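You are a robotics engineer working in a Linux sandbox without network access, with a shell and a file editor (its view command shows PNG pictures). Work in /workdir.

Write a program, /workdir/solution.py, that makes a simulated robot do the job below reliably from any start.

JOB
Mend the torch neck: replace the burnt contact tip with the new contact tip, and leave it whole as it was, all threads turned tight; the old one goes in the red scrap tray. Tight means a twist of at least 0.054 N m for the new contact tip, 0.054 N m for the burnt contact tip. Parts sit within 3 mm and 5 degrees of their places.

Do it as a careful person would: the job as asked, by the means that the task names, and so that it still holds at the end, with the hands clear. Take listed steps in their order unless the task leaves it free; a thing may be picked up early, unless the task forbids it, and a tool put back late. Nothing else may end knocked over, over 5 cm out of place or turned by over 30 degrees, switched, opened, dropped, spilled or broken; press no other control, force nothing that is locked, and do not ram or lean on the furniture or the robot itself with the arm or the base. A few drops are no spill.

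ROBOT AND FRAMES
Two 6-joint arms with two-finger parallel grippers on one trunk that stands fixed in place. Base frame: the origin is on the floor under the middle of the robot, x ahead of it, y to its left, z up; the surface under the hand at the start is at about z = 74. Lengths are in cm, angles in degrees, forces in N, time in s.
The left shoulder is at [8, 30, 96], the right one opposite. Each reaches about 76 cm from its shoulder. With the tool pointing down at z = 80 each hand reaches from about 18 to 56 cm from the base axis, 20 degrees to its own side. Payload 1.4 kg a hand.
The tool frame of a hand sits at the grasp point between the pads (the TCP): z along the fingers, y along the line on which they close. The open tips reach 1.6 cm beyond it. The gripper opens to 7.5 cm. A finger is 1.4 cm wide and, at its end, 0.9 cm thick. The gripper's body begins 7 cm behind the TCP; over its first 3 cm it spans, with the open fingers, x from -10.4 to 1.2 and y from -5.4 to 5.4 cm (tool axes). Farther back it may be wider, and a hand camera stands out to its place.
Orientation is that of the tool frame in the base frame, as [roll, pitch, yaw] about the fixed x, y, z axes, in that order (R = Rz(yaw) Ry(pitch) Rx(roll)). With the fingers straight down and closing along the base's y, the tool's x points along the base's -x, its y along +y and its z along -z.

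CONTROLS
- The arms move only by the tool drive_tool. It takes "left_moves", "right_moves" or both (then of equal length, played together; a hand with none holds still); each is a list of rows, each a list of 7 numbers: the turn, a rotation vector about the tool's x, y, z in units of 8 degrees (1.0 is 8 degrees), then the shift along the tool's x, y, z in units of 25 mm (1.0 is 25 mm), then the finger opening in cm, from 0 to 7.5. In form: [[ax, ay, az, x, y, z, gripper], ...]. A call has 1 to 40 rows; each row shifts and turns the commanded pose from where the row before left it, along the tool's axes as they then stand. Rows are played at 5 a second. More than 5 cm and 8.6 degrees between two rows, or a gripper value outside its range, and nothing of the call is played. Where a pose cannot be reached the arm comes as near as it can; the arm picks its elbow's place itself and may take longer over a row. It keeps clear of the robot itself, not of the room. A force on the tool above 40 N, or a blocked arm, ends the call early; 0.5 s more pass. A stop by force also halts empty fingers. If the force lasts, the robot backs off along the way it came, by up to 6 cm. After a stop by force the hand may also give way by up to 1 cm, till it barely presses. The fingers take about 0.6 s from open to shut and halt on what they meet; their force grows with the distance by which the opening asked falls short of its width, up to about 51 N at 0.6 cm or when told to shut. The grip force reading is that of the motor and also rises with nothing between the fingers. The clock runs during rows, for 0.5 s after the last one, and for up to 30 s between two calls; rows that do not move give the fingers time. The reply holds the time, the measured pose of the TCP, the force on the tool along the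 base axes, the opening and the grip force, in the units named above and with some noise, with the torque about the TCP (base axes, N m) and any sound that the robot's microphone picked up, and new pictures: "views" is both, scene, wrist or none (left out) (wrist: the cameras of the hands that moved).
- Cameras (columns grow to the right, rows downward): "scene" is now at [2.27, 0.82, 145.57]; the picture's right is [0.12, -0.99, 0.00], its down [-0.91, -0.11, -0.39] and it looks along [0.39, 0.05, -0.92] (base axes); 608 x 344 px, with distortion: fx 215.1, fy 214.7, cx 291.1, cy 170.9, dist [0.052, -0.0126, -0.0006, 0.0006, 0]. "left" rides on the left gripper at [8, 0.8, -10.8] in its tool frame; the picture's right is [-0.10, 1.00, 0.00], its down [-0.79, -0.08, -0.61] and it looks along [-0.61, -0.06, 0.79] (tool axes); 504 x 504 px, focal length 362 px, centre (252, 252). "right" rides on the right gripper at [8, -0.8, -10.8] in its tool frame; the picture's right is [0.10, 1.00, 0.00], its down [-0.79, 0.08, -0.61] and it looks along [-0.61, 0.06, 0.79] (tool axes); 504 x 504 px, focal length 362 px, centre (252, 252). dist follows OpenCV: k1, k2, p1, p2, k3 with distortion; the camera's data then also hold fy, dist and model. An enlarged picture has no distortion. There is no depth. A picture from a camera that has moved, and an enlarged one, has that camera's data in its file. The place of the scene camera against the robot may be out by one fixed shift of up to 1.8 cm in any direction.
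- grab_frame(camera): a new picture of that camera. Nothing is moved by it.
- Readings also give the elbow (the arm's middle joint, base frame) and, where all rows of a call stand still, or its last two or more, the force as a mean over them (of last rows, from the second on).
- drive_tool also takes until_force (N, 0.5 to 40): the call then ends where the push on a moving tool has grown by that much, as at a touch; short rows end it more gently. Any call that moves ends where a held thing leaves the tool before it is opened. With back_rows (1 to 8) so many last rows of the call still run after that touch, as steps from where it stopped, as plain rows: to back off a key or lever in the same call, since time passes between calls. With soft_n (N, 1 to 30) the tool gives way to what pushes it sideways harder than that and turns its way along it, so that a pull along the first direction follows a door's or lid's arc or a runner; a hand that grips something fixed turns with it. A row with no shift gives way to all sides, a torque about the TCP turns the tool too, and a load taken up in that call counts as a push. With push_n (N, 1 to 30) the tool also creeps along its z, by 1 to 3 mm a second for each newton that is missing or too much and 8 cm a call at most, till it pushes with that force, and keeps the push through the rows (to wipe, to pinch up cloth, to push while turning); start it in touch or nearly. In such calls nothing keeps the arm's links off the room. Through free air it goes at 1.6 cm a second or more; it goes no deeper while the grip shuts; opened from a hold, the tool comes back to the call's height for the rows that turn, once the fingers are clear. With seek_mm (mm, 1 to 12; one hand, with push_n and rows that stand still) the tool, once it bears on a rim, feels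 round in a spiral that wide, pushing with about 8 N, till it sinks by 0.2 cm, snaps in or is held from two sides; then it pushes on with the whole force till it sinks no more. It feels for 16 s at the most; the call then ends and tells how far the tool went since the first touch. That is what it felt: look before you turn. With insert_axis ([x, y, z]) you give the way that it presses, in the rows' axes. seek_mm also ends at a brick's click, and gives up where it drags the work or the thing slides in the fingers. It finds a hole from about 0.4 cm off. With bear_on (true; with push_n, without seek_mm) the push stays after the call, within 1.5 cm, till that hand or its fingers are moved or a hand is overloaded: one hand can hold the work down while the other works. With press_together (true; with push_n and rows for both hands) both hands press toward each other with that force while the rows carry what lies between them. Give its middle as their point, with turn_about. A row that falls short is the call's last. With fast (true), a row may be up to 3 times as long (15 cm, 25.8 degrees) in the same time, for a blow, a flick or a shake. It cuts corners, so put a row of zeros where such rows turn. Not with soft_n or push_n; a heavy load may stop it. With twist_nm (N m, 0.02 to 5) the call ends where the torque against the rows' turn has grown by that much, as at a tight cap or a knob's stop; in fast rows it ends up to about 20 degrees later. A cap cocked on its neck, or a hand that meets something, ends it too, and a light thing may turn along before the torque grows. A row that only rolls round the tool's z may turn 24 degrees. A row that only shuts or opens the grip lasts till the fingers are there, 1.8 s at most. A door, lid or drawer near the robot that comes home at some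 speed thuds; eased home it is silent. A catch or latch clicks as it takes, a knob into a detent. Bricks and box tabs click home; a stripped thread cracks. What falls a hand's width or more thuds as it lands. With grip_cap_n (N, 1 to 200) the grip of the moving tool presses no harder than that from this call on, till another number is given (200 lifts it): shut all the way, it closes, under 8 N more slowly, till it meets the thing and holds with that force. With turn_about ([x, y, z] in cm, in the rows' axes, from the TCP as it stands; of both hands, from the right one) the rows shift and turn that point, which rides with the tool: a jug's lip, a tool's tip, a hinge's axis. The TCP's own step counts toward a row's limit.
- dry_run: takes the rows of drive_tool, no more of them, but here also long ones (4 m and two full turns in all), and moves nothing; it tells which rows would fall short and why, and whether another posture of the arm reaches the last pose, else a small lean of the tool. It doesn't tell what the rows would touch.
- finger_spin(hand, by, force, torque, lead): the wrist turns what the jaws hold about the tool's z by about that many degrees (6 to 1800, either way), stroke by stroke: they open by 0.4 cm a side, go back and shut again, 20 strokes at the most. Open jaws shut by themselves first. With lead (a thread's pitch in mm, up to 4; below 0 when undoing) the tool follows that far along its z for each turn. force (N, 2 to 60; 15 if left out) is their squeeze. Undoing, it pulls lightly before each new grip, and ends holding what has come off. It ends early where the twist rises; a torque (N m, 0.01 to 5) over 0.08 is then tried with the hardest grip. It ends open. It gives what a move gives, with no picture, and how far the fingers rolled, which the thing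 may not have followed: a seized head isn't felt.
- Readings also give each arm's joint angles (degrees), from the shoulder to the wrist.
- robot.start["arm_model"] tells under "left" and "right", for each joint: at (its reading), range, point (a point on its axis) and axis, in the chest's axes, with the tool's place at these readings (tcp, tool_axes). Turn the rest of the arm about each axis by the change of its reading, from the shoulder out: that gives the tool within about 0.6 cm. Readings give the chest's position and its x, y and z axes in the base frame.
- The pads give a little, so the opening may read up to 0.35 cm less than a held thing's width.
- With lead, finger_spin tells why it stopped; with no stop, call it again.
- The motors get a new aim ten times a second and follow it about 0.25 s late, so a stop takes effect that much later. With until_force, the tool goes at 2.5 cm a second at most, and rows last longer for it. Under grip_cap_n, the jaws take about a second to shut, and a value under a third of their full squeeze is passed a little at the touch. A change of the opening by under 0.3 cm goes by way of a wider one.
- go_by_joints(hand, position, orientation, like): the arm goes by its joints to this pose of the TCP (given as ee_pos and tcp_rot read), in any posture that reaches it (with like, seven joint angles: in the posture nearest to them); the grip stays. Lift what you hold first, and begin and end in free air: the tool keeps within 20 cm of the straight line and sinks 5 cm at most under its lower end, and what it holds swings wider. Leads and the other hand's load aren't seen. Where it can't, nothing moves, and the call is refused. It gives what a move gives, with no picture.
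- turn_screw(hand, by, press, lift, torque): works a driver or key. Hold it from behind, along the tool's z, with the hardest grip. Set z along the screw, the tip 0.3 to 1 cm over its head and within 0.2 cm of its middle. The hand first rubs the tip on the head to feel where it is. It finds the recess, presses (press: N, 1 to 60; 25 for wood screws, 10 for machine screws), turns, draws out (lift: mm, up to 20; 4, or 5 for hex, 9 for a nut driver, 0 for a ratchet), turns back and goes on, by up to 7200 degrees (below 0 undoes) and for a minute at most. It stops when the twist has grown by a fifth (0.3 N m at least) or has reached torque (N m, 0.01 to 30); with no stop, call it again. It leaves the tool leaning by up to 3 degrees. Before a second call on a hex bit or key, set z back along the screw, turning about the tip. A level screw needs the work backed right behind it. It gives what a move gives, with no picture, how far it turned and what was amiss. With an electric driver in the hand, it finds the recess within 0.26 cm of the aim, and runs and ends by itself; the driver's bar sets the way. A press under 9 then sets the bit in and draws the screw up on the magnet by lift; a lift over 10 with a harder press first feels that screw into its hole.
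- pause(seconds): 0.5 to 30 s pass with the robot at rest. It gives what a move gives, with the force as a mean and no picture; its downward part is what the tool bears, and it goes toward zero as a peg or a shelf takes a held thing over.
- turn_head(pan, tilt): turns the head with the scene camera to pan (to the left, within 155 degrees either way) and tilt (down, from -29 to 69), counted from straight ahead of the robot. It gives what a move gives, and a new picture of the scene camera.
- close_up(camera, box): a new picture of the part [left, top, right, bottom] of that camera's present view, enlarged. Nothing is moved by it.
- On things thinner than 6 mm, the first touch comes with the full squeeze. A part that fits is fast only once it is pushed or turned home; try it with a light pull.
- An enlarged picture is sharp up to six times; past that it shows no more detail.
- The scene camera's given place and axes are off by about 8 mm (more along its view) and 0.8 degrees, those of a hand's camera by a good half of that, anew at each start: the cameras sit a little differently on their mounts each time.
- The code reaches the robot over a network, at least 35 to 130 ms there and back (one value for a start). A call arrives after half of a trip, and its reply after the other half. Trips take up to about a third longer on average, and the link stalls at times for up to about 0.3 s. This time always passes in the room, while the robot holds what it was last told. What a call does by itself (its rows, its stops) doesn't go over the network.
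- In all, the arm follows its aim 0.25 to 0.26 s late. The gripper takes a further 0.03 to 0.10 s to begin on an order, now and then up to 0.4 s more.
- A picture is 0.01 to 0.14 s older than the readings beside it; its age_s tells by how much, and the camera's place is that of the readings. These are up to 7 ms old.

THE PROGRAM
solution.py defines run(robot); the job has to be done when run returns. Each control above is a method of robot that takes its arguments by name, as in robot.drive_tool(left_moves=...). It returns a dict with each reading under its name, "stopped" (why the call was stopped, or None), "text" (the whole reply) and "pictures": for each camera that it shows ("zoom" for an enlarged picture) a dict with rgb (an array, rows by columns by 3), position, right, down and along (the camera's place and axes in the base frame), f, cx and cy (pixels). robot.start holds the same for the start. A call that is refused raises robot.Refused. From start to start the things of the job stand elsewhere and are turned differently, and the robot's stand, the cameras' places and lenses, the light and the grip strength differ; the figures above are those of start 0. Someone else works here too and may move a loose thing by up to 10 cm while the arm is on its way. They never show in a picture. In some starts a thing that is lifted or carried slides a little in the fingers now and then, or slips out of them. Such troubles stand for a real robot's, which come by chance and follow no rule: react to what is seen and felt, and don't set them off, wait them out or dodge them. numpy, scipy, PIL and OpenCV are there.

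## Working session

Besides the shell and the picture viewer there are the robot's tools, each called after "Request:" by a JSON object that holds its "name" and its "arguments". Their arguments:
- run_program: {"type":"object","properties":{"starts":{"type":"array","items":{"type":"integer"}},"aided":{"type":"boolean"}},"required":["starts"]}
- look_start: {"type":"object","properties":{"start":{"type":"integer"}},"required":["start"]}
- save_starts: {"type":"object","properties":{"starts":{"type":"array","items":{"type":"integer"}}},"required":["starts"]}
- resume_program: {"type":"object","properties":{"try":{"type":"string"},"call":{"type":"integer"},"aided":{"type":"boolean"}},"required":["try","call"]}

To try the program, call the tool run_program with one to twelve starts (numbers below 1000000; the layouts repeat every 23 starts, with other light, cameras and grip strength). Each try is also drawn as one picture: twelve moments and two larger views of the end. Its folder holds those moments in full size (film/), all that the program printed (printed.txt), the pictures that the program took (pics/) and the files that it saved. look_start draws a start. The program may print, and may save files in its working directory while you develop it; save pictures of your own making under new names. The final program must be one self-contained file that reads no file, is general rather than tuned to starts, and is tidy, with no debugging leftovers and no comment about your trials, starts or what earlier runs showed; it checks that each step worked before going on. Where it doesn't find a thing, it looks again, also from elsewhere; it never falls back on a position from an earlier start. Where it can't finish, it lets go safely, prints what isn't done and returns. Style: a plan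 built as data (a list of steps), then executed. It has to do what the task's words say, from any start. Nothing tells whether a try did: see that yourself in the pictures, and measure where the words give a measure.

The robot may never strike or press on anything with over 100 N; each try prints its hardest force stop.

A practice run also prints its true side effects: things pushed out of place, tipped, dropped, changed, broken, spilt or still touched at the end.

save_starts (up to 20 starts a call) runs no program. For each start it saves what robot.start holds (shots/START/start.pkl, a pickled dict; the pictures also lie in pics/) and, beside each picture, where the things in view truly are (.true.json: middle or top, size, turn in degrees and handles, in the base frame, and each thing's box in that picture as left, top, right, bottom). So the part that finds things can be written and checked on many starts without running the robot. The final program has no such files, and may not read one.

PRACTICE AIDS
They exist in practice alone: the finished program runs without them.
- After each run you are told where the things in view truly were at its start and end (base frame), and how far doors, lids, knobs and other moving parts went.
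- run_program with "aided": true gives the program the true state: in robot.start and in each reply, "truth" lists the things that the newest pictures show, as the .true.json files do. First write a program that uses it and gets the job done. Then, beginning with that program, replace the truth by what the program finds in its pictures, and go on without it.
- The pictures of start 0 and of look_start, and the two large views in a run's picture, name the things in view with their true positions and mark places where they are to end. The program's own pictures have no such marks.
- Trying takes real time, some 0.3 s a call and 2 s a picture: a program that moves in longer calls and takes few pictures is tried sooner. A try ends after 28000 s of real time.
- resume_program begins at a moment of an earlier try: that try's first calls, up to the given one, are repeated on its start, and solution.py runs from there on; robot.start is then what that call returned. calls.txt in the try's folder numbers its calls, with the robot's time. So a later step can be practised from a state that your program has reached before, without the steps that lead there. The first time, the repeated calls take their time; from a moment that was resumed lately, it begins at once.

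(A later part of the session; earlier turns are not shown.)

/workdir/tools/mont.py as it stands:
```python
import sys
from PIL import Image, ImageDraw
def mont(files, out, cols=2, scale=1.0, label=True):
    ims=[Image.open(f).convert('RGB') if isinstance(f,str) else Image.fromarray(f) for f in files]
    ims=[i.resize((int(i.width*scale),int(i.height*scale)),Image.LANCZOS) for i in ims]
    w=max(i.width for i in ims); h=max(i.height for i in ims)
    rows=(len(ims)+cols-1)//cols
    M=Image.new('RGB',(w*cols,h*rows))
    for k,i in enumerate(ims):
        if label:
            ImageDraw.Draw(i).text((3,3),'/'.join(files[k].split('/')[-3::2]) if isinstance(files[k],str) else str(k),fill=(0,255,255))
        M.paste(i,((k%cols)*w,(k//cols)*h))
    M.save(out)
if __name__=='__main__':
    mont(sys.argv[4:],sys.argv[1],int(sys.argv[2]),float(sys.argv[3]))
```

```bash
cd /workdir && cat src/b_arm.py
```

```text
# ---------------------------------------------------------------- the arm

JOINTS = [0, 1, 3, 4, 5, 6]
FRICTION = np.array([0.4, 1.7, 1.05, 1.1, 1.05, 0.8])    # degrees by which a moving joint trails its aim
SCATTER = np.array([0.12, 0.3, 0.25, 0.2, 0.18, 0.18])   # degrees by which a short move misses
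STIFFNESS = np.array([1.4, 1.4, 1.4, 0.18, 0.18, 0.18])  # N m for each degree by which a joint trails
PLAY = np.array([0.17, 0, 0, 0, 0, 0])                   # degrees of backlash to either side
LONGEST_LEAD = 10.8                                      # how far the commanded pose may lie beyond the hand in a push
# Errors that are calibrated: joint zeros, sag, camera shift, camera turn, shift of the whole arm.
ERROR_SIZE = np.array([2.0] * 6 + [1.5] * 3 + [0.45] * 3 + [0.5] * 3 + [2.0, 2.0, 0.1])
HAND_CORNERS = np.array([(-10.4, y, z) for y in (-5.4, 0, 5.4) for z in (-6.5, -10)]
                        + [(1.2, -5.4, -8), (1.2, 5.4, -8), (10.3, 0, -12), (0, 0, 1.6), (-7.9, 0, -18), (-4.4, 0, -26)])


class Arm:
    """One arm: its kinematics, the calibration of its errors, and moves that make up for friction."""

    def __init__(self, robot, side):
        self.robot, self.side = robot, side
        model = robot.start["arm_model"][side]
        chest = np.array(robot.start["chest position"])
        self.zero = np.array(model["at"])[JOINTS]
        self.limits = np.array(model["range"])[JOINTS]
        self.points = np.array(model["point"])[JOINTS] + chest
        self.axes = unit(np.array(model["axis"])[JOINTS])
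        self.home = pose(Rotation.from_matrix(np.array(model["tool_axes"]).T).as_matrix(), model["tcp"] + chest)
        self.mount = np.linalg.inv(self.home) @ camera_pose(robot.start["pictures"][side])
        self.errors = np.zeros(len(ERROR_SIZE))
        self.lag = np.array([FRICTION, FRICTION])
        self.slack = np.zeros(6)
        self.q = self.zero.copy()
        self.aim = None
        self.grip = 7.5
        self.cast = 1.0
        self.read(robot.start)

    # -- kinematics

    def chain(self, q):
        """Tool pose and Jacobian (per radian) for joint angles."""
        rotation, shift, axes, points = np.eye(3), np.zeros(3), np.empty((6, 3)), np.empty((6, 3))
        for j in range(6):
            axes[j], points[j] = rotation @ self.axes[j], rotation @ self.points[j] + shift
            step = turn(axes[j] * math.radians(q[j] - self.zero[j]))
            rotation, shift = step @ rotation, points[j] + step @ (shift - points[j])
        tool = pose(rotation, shift) @ self.home
        return tool, np.vstack([np.cross(axes, tool[:3, 3] - points).T, axes.T])

    def invert(self, tool, seed):
        """Joint angles near the seed for a tool pose, or None."""
        q, weight = np.array(seed, float), np.array([1, 1, 1, 20, 20, 20.0])
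        for _ in range(30):
            now, jacobian = self.chain(q)
            miss = np.r_[tool[:3, 3] - now[:3, 3], turn_vector(tool[:3, :3] @ now[:3, :3].T)] * weight
            if np.linalg.norm(miss) < 1e-3:
                return q
            jacobian = jacobian * weight[:, None]
            step = np.degrees(np.linalg.solve(jacobian.T @ jacobian + 0.05 * np.eye(6), jacobian.T @ miss))
            q += step * min(1, 20 / np.abs(step).max())
        return None

    def levers(self, q):
        """How much the hand's weight loads the three pitch joints."""
        tool, jacobian = self.chain(q)
        arm = tool[:3, :3] @ [-4.0, 0.0, -11.0]
        return -(jacobian[2] + np.cross(jacobian[3:].T, arm)[:, 2])[1:4] / 30

    def bias(self, q, slack, errors=None):
        """True joint angles less their readings."""
        errors = self.errors if errors is None else errors
        return errors[:6] + np.r_[0, errors[6:9] * self.levers(q), 0, 0] - slack

    def tool(self, q=None, slack=None, errors=None):
        """Where the tool truly is."""
        q, slack = self.q if q is None else q, self.slack if slack is None else slack
        errors = self.errors if errors is None else errors
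        return shifted(self.chain(q + self.bias(q, slack, errors))[0], errors[15:])

    def eye(self, errors=None):
        """The hand camera's true pose in the tool's frame."""
        errors = self.errors if errors is None else errors
        return pose(turn(np.radians(errors[12:15])) @ self.mount[:3, :3], self.mount[:3, 3] + errors[9:12])

    def camera(self):
        return self.tool() @ self.eye()

    def yaw(self):
        return yaw_of(self.tool()[:3, 1]) - 90

    def bearing(self, point):
        return yaw_of(point - self.errors[15:] - self.points[0])

    def reach(self, point):
        return np.linalg.norm((point - self.points[0])[:2])

    def seed(self, tool):
        """Joint angles from which the search for a pose converges."""
        bearing = self.bearing(tool[:3, 3])
        roll = wrapped(yaw_of(tool[:3, 1]) - 90 - bearing)
        return np.array([bearing * self.axes[0][2], 25, 90, 55, 90, roll * self.axes[5][2]])

    def solve(self, tool, seed=None, margin=3.0):
        """Readings at which the tool truly has this pose, well inside the joints' ranges, or None."""
        true = self.invert(shifted(tool, -self.errors[15:]), self.seed(tool) if seed is None else seed)
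        if true is None:
            return None
        q = true - self.bias(true, self.slack)
        q = true - self.bias(q, self.slack)
        inside = (q > self.limits[:, 0] + margin).all() and (q < self.limits[:, 1] - margin).all()
        return q if inside and q[2] > 26 + 2 * margin and self.body_gap(q) > margin - 1.5 else None

    def body_gap(self, q):
        """How far the hand is from the robot's stand, its trunk and the arm's own foot."""
        corners = apply(self.chain(q)[0], HAND_CORNERS)
        x, y, z = corners.T
        foot = np.linalg.norm((corners - self.points[0])[:, :2], axis=1)
        return min(np.maximum(x - 17, z - 90).min(), np.maximum(x - 16.5, np.abs(y) - 15).min(), foot.min() - 8.5, 80 - q[2] / 2)

    # -- talking to the robot

    def read(self, reply):
        side = self.side
        rough = np.array(reply[side + "_joint angles"])[JOINTS]
        rotation = Rotation.from_euler("xyz", reply[side + "_tcp_rot"], degrees=True).as_matrix()
        fine = self.invert(pose(rotation, reply[side + "_ee_pos"]), rough)
        q = rough if fine is None or np.abs(fine - rough).max() > 1 else fine
        self.slack = np.clip(self.slack + q - self.q, -PLAY, PLAY)
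        self.q, self.reply = q, reply
        self.opening = reply[side + "_opening"]
        self.force = np.array(reply[side + "_force"])
        self.moment = np.array(reply[side + "_moment"])

    def anchor(self):
        """Make the commanded pose a known one: the pose that the hand has now."""
        q = np.clip(self.q, self.limits[:, 0] + 1, self.limits[:, 1] - 1)
        tool = self.chain(q)[0]
        euler = Rotation.from_matrix(tool[:3, :3]).as_euler("xyz", degrees=True)
        self.read(self.robot.go_by_joints(hand=self.side, position=tool[:3, 3].tolist(), orientation=euler.tolist()))
        self.aim = q

    def send(self, aims, grip=None, **options):
        """Play joint aims as rows."""
        if self.aim is None:
            self.anchor()
        grips = np.broadcast_to(self.grip if grip is None else grip, len(aims))
        rows, last = [], self.aim
        for aim, opening in zip(aims, grips):
            aim = np.clip(aim, self.limits[:, 0] + 0.5, self.limits[:, 1] - 0.5)
            for count in itertools.count(1):
                tools = [self.chain(last + (aim - last) * k / count)[0] for k in range(count + 1)]
                steps = [np.linalg.inv(a) @ b for a, b in zip(tools, tools[1:])]
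                part = np.array([np.r_[np.degrees(turn_vector(s[:3, :3])) / 8, s[:3, 3] / 2.5, opening] for s in steps])
                if np.linalg.norm(part[:, :3], axis=1).max() < 1.05 and np.linalg.norm(part[:, 3:6], axis=1).max() < 1.9:
                    break
            rows += part.tolist()
            last = aim
        self.aim, self.grip = last, float(grips[-1])
        for first in range(0, len(rows), 40):
            self.drive(rows[first:first + 40], **options)

    def drive(self, rows, **options):
        reply = self.robot.drive_tool(**{self.side + "_moves": rows}, **options)
        self.read(reply)
        if reply["stopped"] or "out of reach" in reply["text"]:
            self.aim = None
            raise Trouble("the %s arm stopped: %s" % (self.side, reply["stopped"] or "out of reach"))

    # -- moves

    def led(self, path):
        """Aims that make the joints follow a path of joint angles in spite of their friction."""
        aims, last, way = [], self.q, np.zeros(6)
        moving = np.ptp([last] + path, axis=0) > 0.7 * SCATTER
        for q in path:
            way = np.clip(way + (q - last) / 0.06, -1, 1) * moving
            aims.append(q + way * np.where(way > 0, self.lag[0], self.lag[1]))
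            last = q
        return aims

    def follow(self, path, grip=None, **options):
        """Run along a path of joint angles and come to rest at its end."""
        aims = self.led(path)
        self.send(aims + [aims[-1]] * 2 + [path[-1]], grip, **options)

    def trace(self, tools):
        """Joint angles along a row of true tool poses."""
        path = [self.q]
        for tool in tools:
            path.append(self.solve(tool, path[-1], margin=0.5))
            if path[-1] is None:
                raise Trouble("a place is out of the %s arm's reach" % self.side)
        return path[1:]

    def line(self, target, step=1.0):
        """Joint angles along the straight way to a true tool pose."""
        start = self.tool()
        far = np.linalg.norm(target[:3, 3] - start[:3, 3])
        swing = np.degrees(np.linalg.norm(turn_vector(start[:3, :3].T @ target[:3, :3])))
        count = max(1, math.ceil(far / step), math.ceil(swing / 4))
        return self.trace(blend(start, target, k / count) for k in range(1, count + 1))

    def arc(self, start, pivot, degrees, rise=0.0):
        """Joint angles for a turn about an upright axis."""
        count = max(1, math.ceil(abs(degrees) / 5))
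        shares = np.arange(1, count + 1) / count
        return self.trace(shifted(swung(start, pivot, UP * math.radians(degrees * s)), UP * rise * s) for s in shares)

    def sweep(self, start, end, pace):
        """Joint angles on the direct way between two postures, at a share of the full pace."""
        far = np.linalg.norm(self.chain(end)[0][:3, 3] - self.chain(start)[0][:3, 3])
        count = max(1, math.ceil(max(np.abs((end - start) / [4, 4, 5, 5, 5, 7]).max(), far / 2) / pace))
        return [start + (end - start) * k / count for k in range(1, count + 1)]

    def slide(self, target, step=1.0, grip=None):
        self.follow(self.line(target, step), grip)

    def motions(self, point, q=None):
        """How a point of the tool moves (a column for each joint, per radian)."""
        tool, jacobian = self.chain(self.q if q is None else q)
        return jacobian[:3] + np.cross(jacobian[3:].T, tool[:3, :3] @ point).T

    def shoulder_way(self, point):
        """How a point of the tool moves when the shoulder alone raises it by 1 cm, and the joints' turn for that."""
        way = self.motions(point)[:, 1]
        return way / way[2], np.eye(6)[1] * math.degrees(1 / way[2])

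    def per_newton(self, point, q):
        """By how much the joints' aims must lead for a point of the tool to push straight down with 1 N."""
        return -self.motions(point, q)[2] / 100 / STIFFNESS

    def hardest_push(self, point, q):
        """How hard a point of the tool can push straight down in a posture."""
        return LONGEST_LEAD / np.linalg.norm(self.chain(q)[1][:3] @ np.radians(self.per_newton(point, q)))

    def bob(self, point, level):
        """Bring a point of the tool to a level by the shoulder alone; friction keeps the other joints still."""
        self.anchor()
        step = self.shoulder_way(point)[1] * (level - apply(self.tool(), point)[2])
        self.follow([self.q + step * share for share in np.linspace(0.2, 1, 5)])

    def miss(self, target, point, tolerance, way=UP):
        """How far a point of the tool and the tool's attitude are from a target, in units of the tolerance
        (tool x, tool y, height, tilt, yaw), and how the joints change that. A miss along `way` is one of height."""
        now, jacobian = self.tool(), self.chain(self.q)[1]
        across = unit(now[:3, 1] * [1, 1, 0])
        scale = np.zeros((6, 6))
        scale[:3, :3] = np.array([np.cross(UP, across), across, UP]) / np.array(tolerance[:3])[:, None]
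        scale[:2, 2] = -scale[:2, :2] @ way[:2]
        scale[3:, 3:] = np.diag(1 / np.radians([tolerance[3], tolerance[3], tolerance[4]]))
        jacobian[:3] = self.motions(point)
        miss = np.r_[apply(target, point) - apply(now, point), turn_vector(target[:3, :3] @ now[:3, :3].T)]
        return scale @ miss, scale @ jacobian * math.pi / 180

    def nudge(self, miss, jacobian):
        """Move those joints that are likely to leave the least miss, and learn their friction.
        Returns whether any move promised a gain."""
        best, step = 0.8 * (miss ** 2).sum(), np.zeros(6)
        for count in range(1, 7):
            for chosen in map(list, itertools.combinations(range(6), count)):
                part = jacobian[:, chosen]
                change = np.linalg.solve(part.T @ part + 0.01 * np.eye(count), part.T @ miss)
                scatter = np.maximum(SCATTER[chosen], 1.6 * SCATTER[chosen] - np.abs(change))
                cost = ((miss - part @ change) ** 2).sum() + ((part * scatter) ** 2).sum()
                if cost < best:
                    best, step = cost, np.zeros(6)
                    step[chosen] = change
        if not step.any():
            return False
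        way = np.sign(step)
        before, goal = self.q, self.q + step + np.abs(way) * (way * PLAY - self.slack)
        aim = goal + way * np.where(way > 0, self.lag[0], self.lag[1])
        self.send([aim] * 3 + [goal])
        for j in np.flatnonzero(way):
            row = int(way[j] < 0)
            trailed = (aim[j] - self.q[j]) * way[j]
            moved = (self.q[j] - before[j]) * way[j] > 0.08
            lag = self.lag[row, j] + (0.4 * (trailed - self.lag[row, j]) if moved else 0.12)
            self.lag[row, j] = np.clip(lag, 0.4 * FRICTION[j], 1.8 * FRICTION[j])
        return True

    def settle(self, target, point, tolerance, tries=6, way=UP):
        """Nudge the joints till the tool is within the tolerance of a target. Returns the miss that is left."""
        self.anchor()
        miss, jacobian = self.miss(target, point, tolerance, way)
        for _ in range(tries):
            if np.abs(miss).max() < 1 or not self.nudge(miss, jacobian):
                break
            miss, jacobian = self.miss(target, point, tolerance, way)
        note("settle", miss=miss * np.array(tolerance)[[0, 1, 2, 3, 3, 4]], tries=_)
        if np.linalg.norm(apply(target, point) - apply(self.tool(), point)) > 1.0:
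            raise Trouble("something holds up the %s hand" % self.side)
        return np.abs(miss).max()

    def fingers(self, opening, rows=4, **options):
        """Set the opening with the arm at rest."""
        if self.aim is None:
            self.anchor()
        self.send([self.aim] * rows, opening, **options)

    # -- pictures

    def snap(self):
        picture = self.robot.grab_frame(camera=self.side)["pictures"][self.side]
        self.cast = colour_cast(picture["rgb"])
        return dict(picture, camera=self.camera(), cast=self.cast)

    def zoom(self, points, border=12, most=6):
        """An enlarged picture that takes in these points, given in the hand camera's frame."""
        view = self.robot.start["pictures"][self.side]
        size, pixels = len(view["rgb"]), pixel(view, np.reshape(points, (-1, 3)))
        low, high = pixels.min(0), pixels.max(0)
        half = int(np.clip((high - low).max() / 2 + border, size / 2 / most, size / 2))
        x, y = np.clip((low + high) / 2, half, size - half).astype(int).tolist()
        reply = self.robot.close_up(camera=self.side, box=[x - half, y - half, x + half, y + half])
        return dict(reply["pictures"]["zoom"], camera=self.camera(), cast=self.cast)
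```

```bash
cd /workdir && cat src/z_rain.py && ls runs | tail -12 && tail -80 runs/060_start313/log.txt | cut -c1-260
```

```text
# dev set-up: a part is let fall near the neck, again and again, and fetched again
import random as _random
_W = dict(drops=0, rng=None)
def _drop(job):
    bench = job.bench
    rng = _W["rng"] = _W["rng"] or _random.Random(repr(job.robot.start["left_ee_pos"]) + str(SALT))
    part = _W["part"] = _W.get("part") or getattr(bench, rng.choice(WHICH))
    job.fetch(part); hand = job.hand; hand.check_hold(); job.lift_off_neck()
    log("HOOK fetched", part.name, "after", _W["drops"])
    if _W["drops"] == DROPS:
        _W["drops"] += 1
        return job.put_down()
    for _ in range(300):
        far, way = rng.uniform(1, FAR), rng.uniform(0, 360)
        point = bench.neck * (1 - UP) + far * heading(way) + UP * (TABLE + (rng.uniform(14.5, 16.5) if far < 5 else rng.uniform(5, 16)))
        tool = hand.laid(point, hand.bearing(point) + rng.uniform(-70, 70), rng.uniform(0, 30))
        goal = hand.solve(tool)
        if goal is None or hand.room(tool, hand.opening + 2) < 1 or hand.clearance(goal) < 0.8 or hand.route(goal) is None: continue
        hand.go(tool)
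        hand.fingers(2 * part.shape.radius + 2); hand.part = part.place = None
        hand.slide(backed(tool, 2), 0.8)
        _W["drops"] += 1; log("HOOK dropped at", apply(np.linalg.inv(bench.fixture), point))
        return job.recover()
    raise Trouble("no place to drop")
PLAN[2] = PLAN[2]._replace(done=lambda job: bool(_W["rng"]) or not (job.bench.on_neck(job.bench.nozzle) or job.hand.part is job.bench.nozzle))
PLAN[4:-1] = [Step("drop", _drop, lambda job: _W["drops"] > DROPS)]
ATTEMPTS, DROPS, SALT, FAR, WHICH = 18, 5, 1, 9, ["new", "new", "new", "nozzle"]
059_start332
059_start333
059_start334
059_start335
060_start313
060_start314
060_start321
060_start322
060_start323
060_start325
060_start329
060_start332
#1548 t3272 overview
#1548 t3272 tray tray=[30.  6. 90.] score=0.8677823543548584
#1548 t3272 survey name=nozzle likely=[(array([ 30.87, -11.  ,  75.24]), array([0.59, 0.81, 0.  ]), np.float64(0.64)), (array([ 61.08, -22.95,  74.  ]), array([0., 0., 1.]), np.float64(0.5))]
#1548 t3272 survey name=new tip likely=[(array([ 61.9 , -23.28,  74.  ]), array([0., 0., 1.]), np.float64(0.59))]
#1551 t3277 sight NOZZLE q0.31 s0.71 room [ 31.5  -10.56  75.16] [31.3 48. ] tool [-6.93 -1.2   8.49] [-53.8  19.6]
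#1551 t3277 sight NOZZLE q0.23 s0.70 room [34.17 -6.36 75.59] [-33.2 -46.7] tool [-11.57   0.57   8.01] [ 54.6 -17.5]
#1551 t3277 sight NOZZLE q0.18 s0.70 room [31.64 -9.33 73.65] [-0.6 -0.2] tool [-7.8  -0.31 10.  ] [1.5 0.9]
#1554 t3283 sight NOZZLE q0.06 s0.58 room [ 57.44 -21.87  76.49] [ 0.6 -0.8] tool [-5.05  1.45 10.23] [-4.7 -1.2]
#1554 t3283 sight NOZZLE q0.08 s0.50 room [ 64.17 -19.59  76.58] [-49.3 -29.2] tool [-11.99   2.92  10.63] [ 52.3 -23.2]
#1554 t3283 sight NOZZLE q0.12 s0.50 room [ 59.51 -22.09  76.67] [51.7 24.7] tool [-7.09  0.98 10.2 ] [-54.1  18.4]
#1557 t3290 sight NOZZLE q0.18 s0.74 room [ 30.19 -10.14  76.67] [34.  46.1] tool [-7.97 -3.26  7.46] [ 1.6 57.3]
#1557 t3290 sight NOZZLE q0.24 s0.73 room [34.01 -4.39 77.62] [-38.6 -42.3] tool [-7.43  3.63  6.57] [  4.4 -57.1]
#1557 t3290 sight NOZZLE q0.06 s0.34 room [34.82 -9.63 69.38] [0.2 0.3] tool [-11.36  -0.07  14.76] [0.4 0.8]
#1560 t3297 sight NOZZLE q0.85 s0.94 room [ 30.7  -11.86  75.3 ] [27.7 50.2] tool [-6.39  2.97  8.52] [-35.7 -44.8]
#1560 t3297 grip name=nozzle fallback=right yaw=24 lean=15
#1562 t3304 arrived off=0.62
#1564 t3304 sight NOZZLE q0.22 s0.72 room [ 31.6  -10.41  73.24] [0.4 0.8] tool [ 0.73 -0.35 10.3 ] [-15.1   0.6]
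#1564 t3304 sight NOZZLE q0.26 s0.67 room [ 31.5  -10.41  75.  ] [30.3 48.6] tool [ 0.34 -0.24  8.59] [-55.   -2.8]
#1564 t3304 sight NOZZLE q0.26 s0.66 room [35.6  -4.79 74.18] [-38.3 -42.6] tool [-6.14 -1.11 11.08] [54.6 12.8]
#1564 t3304 ELSEWHERE name=nozzle guess=[ 30.67 -11.8   75.22] found=None
#1565 t3310 arrived off=0.27
#1566 t3310 overview
#1566 t3310 tray tray=[30.  6. 90.] score=0.8679653406143188
#1566 t3310 survey name=nozzle likely=[(array([ 30.88, -11.  ,  75.24]), array([0.59, 0.81, 0.  ]), np.float64(0.65))]
#1566 t3310 survey name=new tip likely=[]
#1569 t3315 sight NOZZLE q0.30 s0.72 room [ 31.5  -10.55  75.2 ] [31.2 48. ] tool [-6.8  -1.1   8.53] [-53.9  19.5]
#1569 t3315 sight NOZZLE q0.18 s0.70 room [31.37 -9.58 74.29] [-0.1  0. ] tool [-7.29 -0.26  9.44] [1.  0.8]
#1569 t3315 sight NOZZLE q0.27 s0.70 room [35.16 -5.51 74.81] [-37.  -43.5] tool [-12.77   0.71   8.84] [ 55.8 -12.5]
#1572 t3323 sight NOZZLE q0.18 s0.74 room [ 30.25 -10.17  76.42] [32.2 47.3] tool [-8.02 -3.28  7.85] [ 3.5 57.2]
#1572 t3323 sight NOZZLE q0.27 s0.74 room [33.94 -4.3  77.55] [-38.6 -42.3] tool [-7.34  3.62  6.75] [  4.6 -57.1]
#1572 t3323 sight NOZZLE q0.05 s0.34 room [32.17 -7.44 71.58] [0.  0.1] tool [-7.84  0.03 12.71] [-0.1  0.3]
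#1575 t3331 sight NOZZLE q0.83 s0.94 room [ 30.7  -11.95  75.28] [27.6 50.2] tool [-5.82  3.6   9.06] [-35.8 -44.7]
#1575 t3331 grip name=nozzle fallback=right yaw=24 lean=15
#1577 t3337 arrived off=0.55
#1579 t3337 sight NOZZLE q0.25 s0.71 room [ 31.66 -10.41  73.16] [0.9 1.3] tool [ 0.7  -0.17 10.41] [-15.7   0.3]
#1579 t3337 sight NOZZLE q0.25 s0.67 room [ 31.54 -10.44  74.99] [30.4 48.6] tool [ 0.32 -0.07  8.61] [-55.   -2.9]
#1579 t3337 sight NOZZLE q0.28 s0.65 room [35.53 -5.02 74.52] [-38.2 -42.1] tool [-6.03 -0.92 10.72] [55.4 12.9]
#1579 t3337 ELSEWHERE name=nozzle guess=[ 30.68 -11.92  75.23] found=None
#1580 t3344 arrived off=0.29
#1581 t3344 overview
#1581 t3344 tray tray=[30.  6. 90.] score=0.8685674667358398
#1581 t3344 survey name=nozzle likely=[(array([ 30.88, -11.01,  75.24]), array([0.59, 0.81, 0.  ]), np.float64(0.64))]
#1581 t3344 survey name=new tip likely=[]
#1584 t3349 sight NOZZLE q0.31 s0.72 room [ 31.42 -10.56  75.21] [31.1 48.1] tool [-6.63 -1.14  8.45] [-53.8  19.6]
#1584 t3349 sight NOZZLE q0.16 s0.70 room [31.54 -9.34 73.72] [-0.3 -0.4] tool [-7.49 -0.25  9.94] [1.1 0.5]
#1584 t3349 sight NOZZLE q0.24 s0.70 room [34.   -6.45 75.75] [-33.3 -46.6] tool [-11.17   0.59   7.88] [ 54.6 -17.1]
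#1587 t3357 sight NOZZLE q0.21 s0.74 room [ 29.96 -10.04  76.78] [32.7 47. ] tool [-7.82 -3.27  7.43] [ 2.7 57.2]
#1587 t3357 sight NOZZLE q0.21 s0.73 room [35.45 -6.53 74.  ] [-36.9 -43.9] tool [-10.04   2.84  10.23] [  2.6 -57.2]
#1587 t3357 sight NOZZLE q0.04 s0.34 room [32.65 -8.01 72.41] [ 0.1 -0.1] tool [-8.72 -0.04 11.81] [-0.2  0.1]
#1590 t3365 sight NOZZLE q0.85 s0.94 room [ 30.6  -11.86  75.28] [27.5 50.2] tool [-6.42  3.69  8.95] [-35.8 -44.7]
#1590 t3365 grip name=nozzle fallback=right yaw=24 lean=15
#1592 t3371 arrived off=0.61
#1594 t3371 sight NOZZLE q0.23 s0.71 room [ 31.77 -10.09  72.59] [ 0.7 -1.3] tool [ 0.56 -0.32 10.96] [-13.5  -0.6]
#1594 t3371 sight NOZZLE q0.23 s0.67 room [ 31.51 -10.39  74.99] [30.3 48.6] tool [ 0.33 -0.21  8.55] [-55.   -3.2]
#1594 t3371 sight NOZZLE q0.30 s0.66 room [35.67 -4.46 73.55] [-37.7 -43. ] tool [-6.28 -1.02 11.72] [53.6 12.4]
#1594 t3371 ELSEWHERE name=nozzle guess=[ 30.58 -11.83  75.23] found=None
#1595 t3377 arrived off=0.34
#1596 t3377 overview
#1596 t3377 tray tray=[30.  6. 90.] score=0.8679158687591553
#1596 t3377 survey name=nozzle likely=[(array([ 30.88, -11.  ,  75.24]), array([0.59, 0.81, 0.  ]), np.float64(0.64))]
#1596 t3377 survey name=new tip likely=[]
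#1599 t3383 sight NOZZLE q0.31 s0.72 room [ 31.55 -10.57  75.09] [30.9 48.2] tool [-6.72 -1.21  8.67] [-53.7  19.9]
#1599 t3383 sight NOZZLE q0.25 s0.70 room [33.85 -6.73 76.15] [-33.8 -46.1] tool [-10.84   0.48   7.57] [ 54.8 -16.4]
#1599 t3383 sight NOZZLE q0.19 s0.70 room [31.36 -9.6  74.17] [-0.4 -0.6] tool [-7.16 -0.33  9.59] [1.5 0.4]
#1602 t3391 sight NOZZLE q0.18 s0.74 room [ 30.34 -10.3   76.3 ] [32.8 46.9] tool [-8.21 -3.29  8.  ] [ 2.6 57.2]
#1602 t3391 sight NOZZLE q0.24 s0.74 room [34.6  -5.08 76.11] [-39.7 -41.3] tool [-8.41  3.44  8.21] [  6.3 -56.9]
#1602 t3391 sight NOZZLE q0.09 s0.34 room [33.24 -8.44 72.46] [-0.3 -0.3] tool [-9.37 -0.06 11.86] [-0.  -0.3]
#1605 t3399 sight NOZZLE q0.84 s0.94 room [ 30.66 -11.84  75.27] [27.6 50.2] tool [-6.39  3.46  8.94] [-35.9 -44.6]
#1605 t3399 grip name=nozzle fallback=right yaw=24 lean=15
#1607 t3405 arrived off=0.61
#1609 t3405 sight NOZZLE q0.23 s0.72 room [31.92 -9.9  72.2 ] [0.5 1.1] tool [ 0.37 -0.36 11.44] [-15.3   0.8]
#1609 t3405 sight NOZZLE q0.24 s0.67 room [ 31.53 -10.37  74.95] [30.3 48.6] tool [ 0.27 -0.22  8.63] [-55.1  -2.8]
#1609 t3405 sight NOZZLE q0.30 s0.65 room [35.65 -4.56 73.61] [-37.7 -43. ] tool [-6.26 -1.   11.67] [53.4 12.1]
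#1609 t3405 ELSEWHERE name=nozzle guess=[ 30.64 -11.81  75.23] found=None
#1609 t3405 TROUBLE what=the nozzle is not where it seems to be
#1615 t3420 arrived off=0.4
#1616 t3420 overview
#1616 t3420 tray tray=[30.  6. 90.] score=0.8680227398872375
#1616 t3420 survey name=nozzle likely=[(array([ 30.87, -11.  ,  75.24]), array([0.59, 0.81, 0.  ]), np.float64(0.64)), (array([ 61.09, -22.95,  74.  ]), array([0., 0., 1.]), np.float64(0.5))]
#1616 t3420 survey name=new tip likely=[(array([ 61.91, -23.28,  74.  ]), array([0., 0., 1.]), np.float64(0.59))]
```

```bash
cd /workdir && tail -50 runs/060_start329/log.txt | cut -c1-260; cat src/c_fit.py
```

```text
#313 t562 survey name=nozzle likely=[(array([ 32.98, -10.59,  74.  ]), array([0., 0., 1.]), np.float64(0.89))]
#313 t562 survey name=new tip likely=[(array([ 19.46, -21.18,  74.  ]), array([0., 0., 1.]), np.float64(0.58)), (array([32.16, -9.93, 74.59]), array([ 0.87, -0.5 ,  0.  ]), np.float64(0.56))]
#313 t562 STEP name=drop
#314 t562 overview
#314 t562 tray tray=[30.  16.5 90. ] score=0.8199113011360168
#314 t562 survey name=nozzle likely=[(array([ 32.97, -10.59,  74.  ]), array([0., 0., 1.]), np.float64(0.89))]
#314 t562 survey name=new tip likely=[(array([ 19.45, -21.17,  74.  ]), array([0., 0., 1.]), np.float64(0.59)), (array([32.15, -9.92, 74.59]), array([ 0.87, -0.5 ,  0.  ]), np.float64(0.56))]
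#317 !! drive_tool None ["right hand out of reach, approached as far as the arm can: row 16 (row 16: the arm would meet the robot's body; short by 0.5 cm and 4.0 degrees)"]
#317 t572 TROUBLE what=the right arm stopped: out of reach
#323 t585 arrived off=0.34
#324 t585 overview
#324 t585 tray tray=[30.  16.5 90. ] score=0.8189830183982849
#324 t585 survey name=nozzle likely=[(array([ 32.97, -10.59,  74.  ]), array([0., 0., 1.]), np.float64(0.89))]
#324 t585 survey name=new tip likely=[(array([ 19.45, -21.17,  74.  ]), array([0., 0., 1.]), np.float64(0.59)), (array([32.15, -9.92, 74.59]), array([ 0.87, -0.5 ,  0.  ]), np.float64(0.56))]
#324 t585 STEP name=drop
#325 t585 overview
#325 t585 tray tray=[30.  16.5 90. ] score=0.8189887404441833
#325 t585 survey name=nozzle likely=[(array([ 32.97, -10.59,  74.  ]), array([0., 0., 1.]), np.float64(0.89))]
#325 t585 survey name=new tip likely=[(array([ 19.45, -21.17,  74.  ]), array([0., 0., 1.]), np.float64(0.59)), (array([32.15, -9.92, 74.59]), array([ 0.87, -0.5 ,  0.  ]), np.float64(0.56))]
#328 !! drive_tool None ["right hand out of reach, approached as far as the arm can: row 16 (row 16: the arm would meet the robot's body; short by 0.4 cm and 3.0 degrees)"]
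#328 t595 TROUBLE what=the right arm stopped: out of reach
#334 t609 arrived off=0.28
#335 t609 overview
#335 t609 tray tray=[30.  16.5 90. ] score=0.8191072940826416
#335 t609 survey name=nozzle likely=[(array([ 32.97, -10.59,  74.  ]), array([0., 0., 1.]), np.float64(0.89))]
#335 t609 survey name=new tip likely=[(array([ 19.45, -21.16,  74.  ]), array([0., 0., 1.]), np.float64(0.59)), (array([32.15, -9.92, 74.59]), array([ 0.87, -0.5 ,  0.  ]), np.float64(0.56))]
#335 t609 STEP name=drop
#336 t609 overview
#336 t609 tray tray=[30.  16.5 90. ] score=0.8195262551307678
#336 t609 survey name=nozzle likely=[(array([ 32.98, -10.6 ,  74.  ]), array([0., 0., 1.]), np.float64(0.89))]
#336 t609 survey name=new tip likely=[(array([ 19.45, -21.17,  74.  ]), array([0., 0., 1.]), np.float64(0.59)), (array([32.16, -9.93, 74.59]), array([ 0.87, -0.5 ,  0.  ]), np.float64(0.56))]
#339 !! drive_tool None ["right hand out of reach, approached as far as the arm can: row 16 (row 16: the arm would meet the robot's body; short by 0.3 cm and 3.0 degrees)"]
#339 t619 TROUBLE what=the right arm stopped: out of reach
#345 t632 arrived off=0.36
#346 t632 overview
#346 t632 tray tray=[30.  16.5 90. ] score=0.8191673755645752
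#346 t632 survey name=nozzle likely=[(array([ 32.98, -10.59,  74.  ]), array([0., 0., 1.]), np.float64(0.89))]
#346 t632 survey name=new tip likely=[(array([ 19.45, -21.16,  74.  ]), array([0., 0., 1.]), np.float64(0.59)), (array([32.16, -9.92, 74.59]), array([ 0.87, -0.5 ,  0.  ]), np.float64(0.56))]
#346 t632 STEP name=drop
#347 t632 overview
#347 t632 tray tray=[30.  16.5 90. ] score=0.8191282749176025
#347 t632 survey name=nozzle likely=[(array([ 32.97, -10.59,  74.  ]), array([0., 0., 1.]), np.float64(0.89))]
#347 t632 survey name=new tip likely=[(array([ 19.46, -21.17,  74.  ]), array([0., 0., 1.]), np.float64(0.58)), (array([32.15, -9.92, 74.59]), array([ 0.87, -0.5 ,  0.  ]), np.float64(0.56))]
#350 !! drive_tool None ["right hand out of reach, approached as far as the arm can: row 16 (row 16: the arm would meet the robot's body; short by 0.4 cm and 4.0 degrees)"]
#350 t642 TROUBLE what=the right arm stopped: out of reach
#356 t656 arrived off=0.16
#357 t656 overview
#357 t656 tray tray=[30.  16.5 90. ] score=0.8202553391456604
#357 t656 survey name=nozzle likely=[(array([ 32.99, -10.6 ,  74.  ]), array([0., 0., 1.]), np.float64(0.89))]
#357 t656 survey name=new tip likely=[(array([ 19.45, -21.17,  74.  ]), array([0., 0., 1.]), np.float64(0.59)), (array([32.16, -9.93, 74.59]), array([ 0.87, -0.5 ,  0.  ]), np.float64(0.56))]

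# ---------------------------------------------------------------- seeing turned parts

class Shape:
    """A turned part as (radius, height) outlines: its solid, and the edges and colour that show."""

    def __init__(self, solid, sides, rings, painted, middle):
        self.solid, self.sides, self.rings = np.array(solid), sides, rings
        self.painted, self.middle = np.array(painted), middle
        self.radius, self.length = self.solid.max(0)

    def edges(self, origin, axis):
        """Points, tangents and outward marks of the edges that a camera at (0, 0, 0) sees."""
        height = -origin @ axis
        toward = -origin - height * axis
        distance = np.linalg.norm(toward)
        frame = np.array([toward / distance, np.cross(axis, toward / distance), axis])
        points, tangents = [], []
        for (r0, h0), (r1, h1), count in self.sides:
            slope = (r1 - r0) / (h1 - h0)
            cos = np.clip((r0 + slope * (height - h0)) / distance, -1, 1)
            share = (np.arange(count) + 0.5) / count
            for sin in np.sqrt(1 - cos ** 2) * np.array([1, -1]):
                radius = r0 + (r1 - r0) * share
                points.append(np.c_[radius * cos, radius * sin, h0 + (h1 - h0) * share])
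                tangents.append(np.tile([slope * cos, slope * sin, 1], (count, 1)))
        for radius, level, count in self.rings:
            phase = (np.arange(count) + 0.5) * 2 * np.pi / count
            points.append(np.c_[radius * np.cos(phase), radius * np.sin(phase), np.full(count, level)])
            tangents.append(np.c_[-np.sin(phase), np.cos(phase), np.zeros(count)])
        points, tangents = np.vstack(points), np.vstack(tangents)
        along = np.r_[np.arange(0.02, 0.6, 0.04), np.arange(0.6, 8, 0.15)]
        rays = points[:, None] + unit([distance, 0, height] - points)[:, None] * along[:, None]
        wall = np.interp(rays[..., 2], self.solid[:, 1], self.solid[:, 0], left=-1, right=-1)
        seen = ~(np.hypot(rays[..., 0], rays[..., 1]) < wall - 0.006).any(1)
        return origin + points @ frame, tangents @ frame, seen

    def hull(self, origin, axis, outline=None):
        """Circles of points round the part."""
        outline = self.solid if outline is None else outline
        x = unit(np.cross(axis, [0.3, 0.2, 0.9] if abs(axis[2]) < 0.8 else [1.0, 0, 0]))
        phase = np.linspace(0, 2 * np.pi, 24, endpoint=False)[:, None]
        circle = np.cos(phase) * x + np.sin(phase) * np.cross(axis, x)
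        return origin + outline[:, 1, None, None] * axis + outline[:, 0, None, None] * circle

    def mask(self, picture, origin, axis, size, offset=(0, 0), outline=None):
        mask = np.zeros(size, np.uint8)
        circles = (pixel(picture, self.hull(origin, axis, self.painted if outline is None else outline)) + offset) * 16
        for a, b in zip(circles, circles[1:]):
            cv2.fillConvexPoly(mask, cv2.convexHull(np.vstack([a, b]).astype(np.int32)), 1, shift=4)
        return mask


NECK = Shape(solid=[(1.236, -1.6), (1.24, 0), (1.24, 4.383), (0.694, 6.9)],
             sides=[((1.236, -1.45), (1.236, -0.1), 8), ((1.24, 0.1), (1.24, 4.383), 28), ((1.24, 4.383), (0.694, 6.9), 18)],
             rings=[(0.694, 6.9, 40), (0.465, 6.9, 40), (1.24, 0, 40), (1.236, -1.59, 40), (1.24, 1.515, 40)],
             painted=[(1.24, 0), (1.24, 4.383), (0.694, 6.9)], middle=3.5)
NOZZLE = Shape(NECK.solid[1:], NECK.sides[1:], NECK.rings[:3] + NECK.rings[4:], NECK.painted, 3.5)
HOLDER = Shape(solid=[(1.236, -1.6), (1.236, 0), (0.909, 0.001), (0.909, 1.07), (0.69, 1.526), (0.69, 3.136), (0.648, 3.195)],
               sides=[((1.236, -1.5), (1.236, -0.1), 14), ((0.909, 0.1), (0.909, 1.07), 10), ((0.909, 1.07), (0.69, 1.526), 3),
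                      ((0.69, 1.6), (0.69, 3.1), 16)],
               rings=[(1.236, -1.6, 44), (1.236, 0, 30), (0.909, 0.002, 40), (0.69, 2.29, 30)],
               painted=[(0.909, 0), (0.909, 1.07), (0.69, 1.526), (0.69, 3.17)], middle=1.2)
TIP = Shape(solid=[(0.38, 0), (0.38, 0.799), (0.588, 0.8), (0.588, 2.72), (0.236, 4.2)],
            sides=[((0.588, 0.9), (0.588, 2.72), 20), ((0.588, 2.72), (0.236, 4.2), 16)],
            rings=[(0.588, 0.8, 48), (0.06, 4.2, 12), (0.236, 4.2, 24)],
            painted=[(0.38, 0), (0.38, 0.799), (0.6, 0.8), (0.6, 2.7), (0.25, 4.2)], middle=2.4)


def balanced(picture):
    """The picture's colours with the cast taken out; most of what is seen is grey."""
    return cv2.GaussianBlur(picture["rgb"].astype(np.float32) / picture["cast"], (0, 0), 0.7)


def colour_cast(rgb):
    sample = rgb[::3, ::3].reshape(-1, 3).astype(np.float32)
    sample = sample[(sample.mean(1) > 50) & (sample.max(1) < 245)]
    return np.median(sample / sample.mean(1, keepdims=True), 0).astype(np.float32)


def ramp(x, low, high):
    return np.clip((x - low) / (high - low), 0, 1)


def warm(picture, low, high, strength=0.3):
    """How surely each pixel has a warm hue between low and high (0 is red, 1 is yellow)."""
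    red, green, blue = cv2.split(balanced(picture))
    hue = (green - blue) / np.maximum(red - blue, 1)
    strong = ramp((red - blue) / (red + 12), strength - 0.1, strength + 0.1)
    return strong * ramp(hue, low - 0.05, low + 0.05) * ramp(-hue, -high - 0.05, -high + 0.05)


def copper(picture):
    return warm(picture, 0.15, 0.56)


def brass(picture):
    return warm(picture, 0.55, 0.9)


def tray_red(picture):
    return warm(picture, -0.2, 0.15, 0.45)


def plate_blue(picture):
    red, _, blue = cv2.split(balanced(picture))
    return ramp((blue - red) / (blue + 12), 0.2, 0.36)


def sooty(picture):
    brightness = balanced(picture).max(2)
    return ramp(-brightness / np.percentile(brightness, 70), -0.62, -0.48) * (1 - tray_red(picture)) * (1 - plate_blue(picture))


def blobs(colour, gap=1):
    """The pixels (column, row) of each patch of a colour; patches less than `gap` apart count as one."""
    mask = (colour > 0.5).astype(np.uint8)
    labels = cv2.connectedComponents(cv2.dilate(mask, np.ones((gap, gap), np.uint8)))[1] * mask
    sizes = np.bincount(labels.ravel())
    return [np.argwhere(labels == k)[:, ::-1] for k in range(1, len(sizes)) if sizes[k] > 25]


def match(shape, picture, colour, origin, axis, reach):
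    """Shift a part's expected outline onto the colour in the picture. Returns its origin and a score."""
    best, pad = (origin, -1.0), 160
    padded = cv2.copyMakeBorder(colour.astype(np.float32), pad, pad, pad, pad, cv2.BORDER_CONSTANT)
    centre = origin + shape.middle * axis
    for scale in (1.0, 0.93, 1.07):
        place = centre * scale - shape.middle * axis
        outline = pixel(picture, shape.hull(place, axis, shape.painted)).reshape(-1, 2)
        rim = max(2, int(0.2 * shape.painted[:, 0].max() * 2 * picture["f"] / centre[2]))
        corner = np.floor(outline.min(0)).astype(int) - rim - 1
        size = np.ceil(outline.max(0)).astype(int) + rim + 1 - corner
        if centre[2] < 3 or (size >= np.array(padded.shape[::-1])).any():
            continue
        inside = shape.mask(picture, place, axis, size[::-1], -corner)
        around = cv2.dilate(inside, cv2.getStructuringElement(cv2.MORPH_ELLIPSE, (2 * rim + 1,) * 2)) - inside
        score = cv2.matchTemplate(padded, (inside / inside.sum() - 0.8 * around / around.sum()).astype(np.float32), cv2.TM_CCORR)
        rows, columns = np.indices(score.shape)
        shift = np.stack([columns, rows], -1) - pad - corner
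        away = np.linalg.norm(shift, axis=-1) / (reach * picture["f"] / centre[2])
        at = np.unravel_index(np.argmax(np.where(away < 1, score - 0.1 * away ** 2, -9)), score.shape)
        if away[at] < 1 and score[at] > best[1]:
            found = ray(picture, pixel(picture, centre) + shift[at]) * centre[2] * scale
            best = (found - shape.middle * axis, float(score[at]))
    return best


def nearest_edges(image, pixels, normals, reach):
    """Offset along each normal of the likeliest edge, and its strength."""
    along = np.arange(-reach - 3, reach + 3.01, 0.5)
    profile = 0
    for side in (-1.5, 0, 1.5):
        at = (pixels[:, None] + normals[:, None] * along[:, None] + side * (normals[:, None, ::-1] * [1, -1])).astype(np.float32)
        profile = profile + cv2.remap(image, at[..., 0], at[..., 1], cv2.INTER_LINEAR, borderMode=cv2.BORDER_REPLICATE) / 3
    slope = 2 * np.linalg.norm(gaussian_filter1d(profile, max(1.6, reach / 3), axis=1, order=1), axis=2)
    peak = (slope >= np.roll(slope, 1, 1)) & (slope > np.roll(slope, -1, 1)) & (np.abs(along) <= reach)
    score = np.where(peak, np.sqrt(slope) * np.exp(-0.75 * (along / reach) ** 2), 0)
    rows, at = np.arange(len(pixels)), np.clip(score.argmax(1), 1, len(along) - 2)
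    before, top, after = slope[rows, at - 1], slope[rows, at], slope[rows, at + 1]
    offset = along[at] + 0.5 * np.clip(0.5 * (before - after) / np.minimum(before - 2 * top + after, -1e-6), -1, 1)
    return offset, np.where(score.max(1) > 0, top, 0)


class Sighting:
    """A part's pose in a camera's frame, and the share of its edges that were found there."""

    def __init__(self, origin, axis, quality=0.0):
        self.origin, self.axis, self.quality = origin, axis, quality

    def moved(self, frame):
        return Sighting(apply(frame, self.origin), frame[:3, :3] @ self.axis, self.quality)

    def at(self, height):
        return self.origin + height * self.axis

    def frame(self):
        """A frame with its z along the axis and its y as near as can be to the outer frame's y."""
        x = np.cross([0, 1, 0], self.axis)
        x = unit(x if np.linalg.norm(x) > 0.1 else np.cross(UP, self.axis))
        return pose(np.c_[x, np.cross(self.axis, x), self.axis], self.origin)

    def standing(self):
        return self.axis[2] > 0.7


def fit_edges(shape, picture, image, origin, axis, expected, doubt, hidden, reaches):
    """Pull a part's edges onto those of the picture; `doubt` (degrees) ties its axis to the expected one."""
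    size = np.array(image.shape[1::-1])
    quality = 0.0
    for reach in reaches:
        points, tangents, seen = shape.edges(origin, axis)
        pixels = pixel(picture, points)
        seen &= (pixels > 4).all(1) & (pixels < size - 5).all(1) & ~hidden(points)
        if seen.sum() < 20:
            return Sighting(origin, axis, 0.0)
        points, tangents, pixels = points[seen], tangents[seen], pixels[seen]
        normals = unit(pixel(picture, points + 1e-3 * tangents) - pixels)[:, ::-1] * [-1, 1]
        offset, strength = nearest_edges(image, pixels, normals, reach)
        trust = np.minimum(1, strength / 5) * (strength > 1.2)
        centre = origin + shape.middle * axis
        push = np.c_[normals, -(normals * points[:, :2]).sum(1) / points[:, 2]] * picture["f"] / points[:, 2:]
        first = unit(np.cross(axis, centre))
        swings = np.array([first, np.cross(axis, first)])
        jacobian = np.c_[push, np.cross(points - centre, push) @ swings.T]
        noise = max(0.45, reach / 5)
        tie = np.diag([0.05, 0.05, 0.05, 0, 0]) + np.diag([0, 0, 0, 1, 1]) * (3 * noise / math.radians(doubt)) ** 2
        wanted = np.r_[0, 0, 0, swings @ np.cross(axis, expected)]
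        step = np.zeros(5)
        for spread in (3, 2, 1, 1, 1):
            weight = trust / (1 + ((offset - jacobian @ step) / (noise * spread)) ** 2)
            step = np.linalg.solve(jacobian.T @ (jacobian * weight[:, None]) + tie, jacobian.T @ (weight * offset) + tie @ wanted)
        axis = turn(step[3:] @ swings) @ axis
        origin = centre + step[:3] - shape.middle * axis
        quality = float(np.mean((strength > 1.2) * np.exp(-0.5 * ((offset - jacobian @ step) / 0.8) ** 2)))
    return Sighting(origin, axis, quality)


def fit(shape, picture, origin, axis, doubt, hidden):
    """The best of several edge fits that start round a guess."""
    red, green, blue = cv2.split(picture["rgb"].astype(np.float32))
    image = np.dstack([(red + green + blue) * 0.233, red - blue, (red + blue) / 2 - green])
    centre = origin + shape.middle * axis
    first = unit(np.cross(axis, centre))
    fits = []
    for scale, tilt, reach in [(1, 0, 5), (1, 0, 18), (1, 1, 10), (1, -1, 10), (0.96, 0, 10), (1.04, 0, 10)]:
        guess = turn(first * math.radians(tilt * min(doubt, 5))) @ axis
        reaches = [r for r in (18, 14, 10, 10, 7, 7, 5, 5, 3, 3, 2.5, 2.5) if r <= reach]
        fits.append(fit_edges(shape, picture, image, centre * scale - shape.middle * guess, guess, axis, doubt, hidden, reaches))
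    return max(fits, key=lambda found: found.quality)
```

```bash
cd /workdir && python3 tools/ends.py 059; cat tools/ends.py; cat tools/pk.py; cat tmp/rj.py
```

```text
import sys,glob,cv2,numpy as np,os,re
sys.path.insert(0,'/workdir/tools')
out=[]
for d in sorted(glob.glob(f'/workdir/runs/{sys.argv[1]}_start*'),key=lambda d:int(d.split('start')[-1])):
    im=cv2.imread(sorted(glob.glob(d+'/film/*.png'))[-1])
    c=cv2.resize(im[140:290,200:440],None,fx=1.5,fy=1.5,interpolation=cv2.INTER_CUBIC)
    cv2.putText(c,d.split('_')[-1],(3,14),0,0.5,(0,255,255),1);out.append(c)
    if os.path.exists(d+'/log.txt'):
        t=open(d+'/log.txt').read();k=t.rfind('screw the new tip tight')
        print(d.split('/')[-1],'twists',[round(float(x),2) for x in re.findall(r'stroke twist=(\S+)',t[k:])],'heights',[(a[:3],round(float(b),2)) for a,b in re.findall(r'height name=(.*?) height=(\S+)',t[k:])])
while len(out)%4: out.append(np.zeros_like(out[0]))
cv2.imwrite('/workdir/tmp/m.png',np.vstack([np.hstack(out[i:i+4]) for i in range(0,len(out),4)]))
import pickle, sys, cv2, numpy as np
sys.path.insert(0,'/workdir/tools')
from mont import mont
def load(run):
    return pickle.load(open(f'/workdir/runs/{run}/log.pkl','rb'))
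def pic(e):
    p=dict(e['picture']); p['rgb']=cv2.imdecode(p['rgb'],1); return p
if __name__=='__main__':
    L=load(sys.argv[1]); calls=set(map(int,sys.argv[4:]))
    mont([pic(e)['rgb'] for e in L if 'picture' in e and e['call'] in calls],'/workdir/tmp/m.png',int(sys.argv[2]),float(sys.argv[3]))
# rebuild a Job from a log at a call
import sys;sys.path[:0]=['/workdir/tools','/workdir']
from pk import *;from off import *
import solution
from solution import *
def rebuild(run,call):
    n=int(run.split('start')[1]);L=[e for e in load(run) if e['call']<=call]
    J=Job(fake(n%23));B=J.bench
    ov=[pic(e) for e in L if e['kind']=='overview']
    B.find_neck(ov[0]);B.find_leaflet(ov[-1]);B.find_tray(ov[-1]);J.picture=ov[-1]
    J.dark_at_first=cv2.dilate(sooty(ov[0]),np.ones((3,3),np.uint8))
    last=[e for e in L if e['kind']=='call'][-1]['reply']
    for h in J.hands:
        s=[e for e in L if e['kind']=='sight' and e['side']==h.side]
        if s: h.errors=s[-1]['errors'];h.calibrated=True;h.eye=lambda errors=None,E=s[-1]['eye']:E
        h.read(last)
    s=[e for e in L if e['kind']=='sight'][-1]
    J.hand=[h for h in J.hands if h.side==s['side']][0]
    return J,B,L,Sighting(*s['found']).moved(s['eye'])
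```

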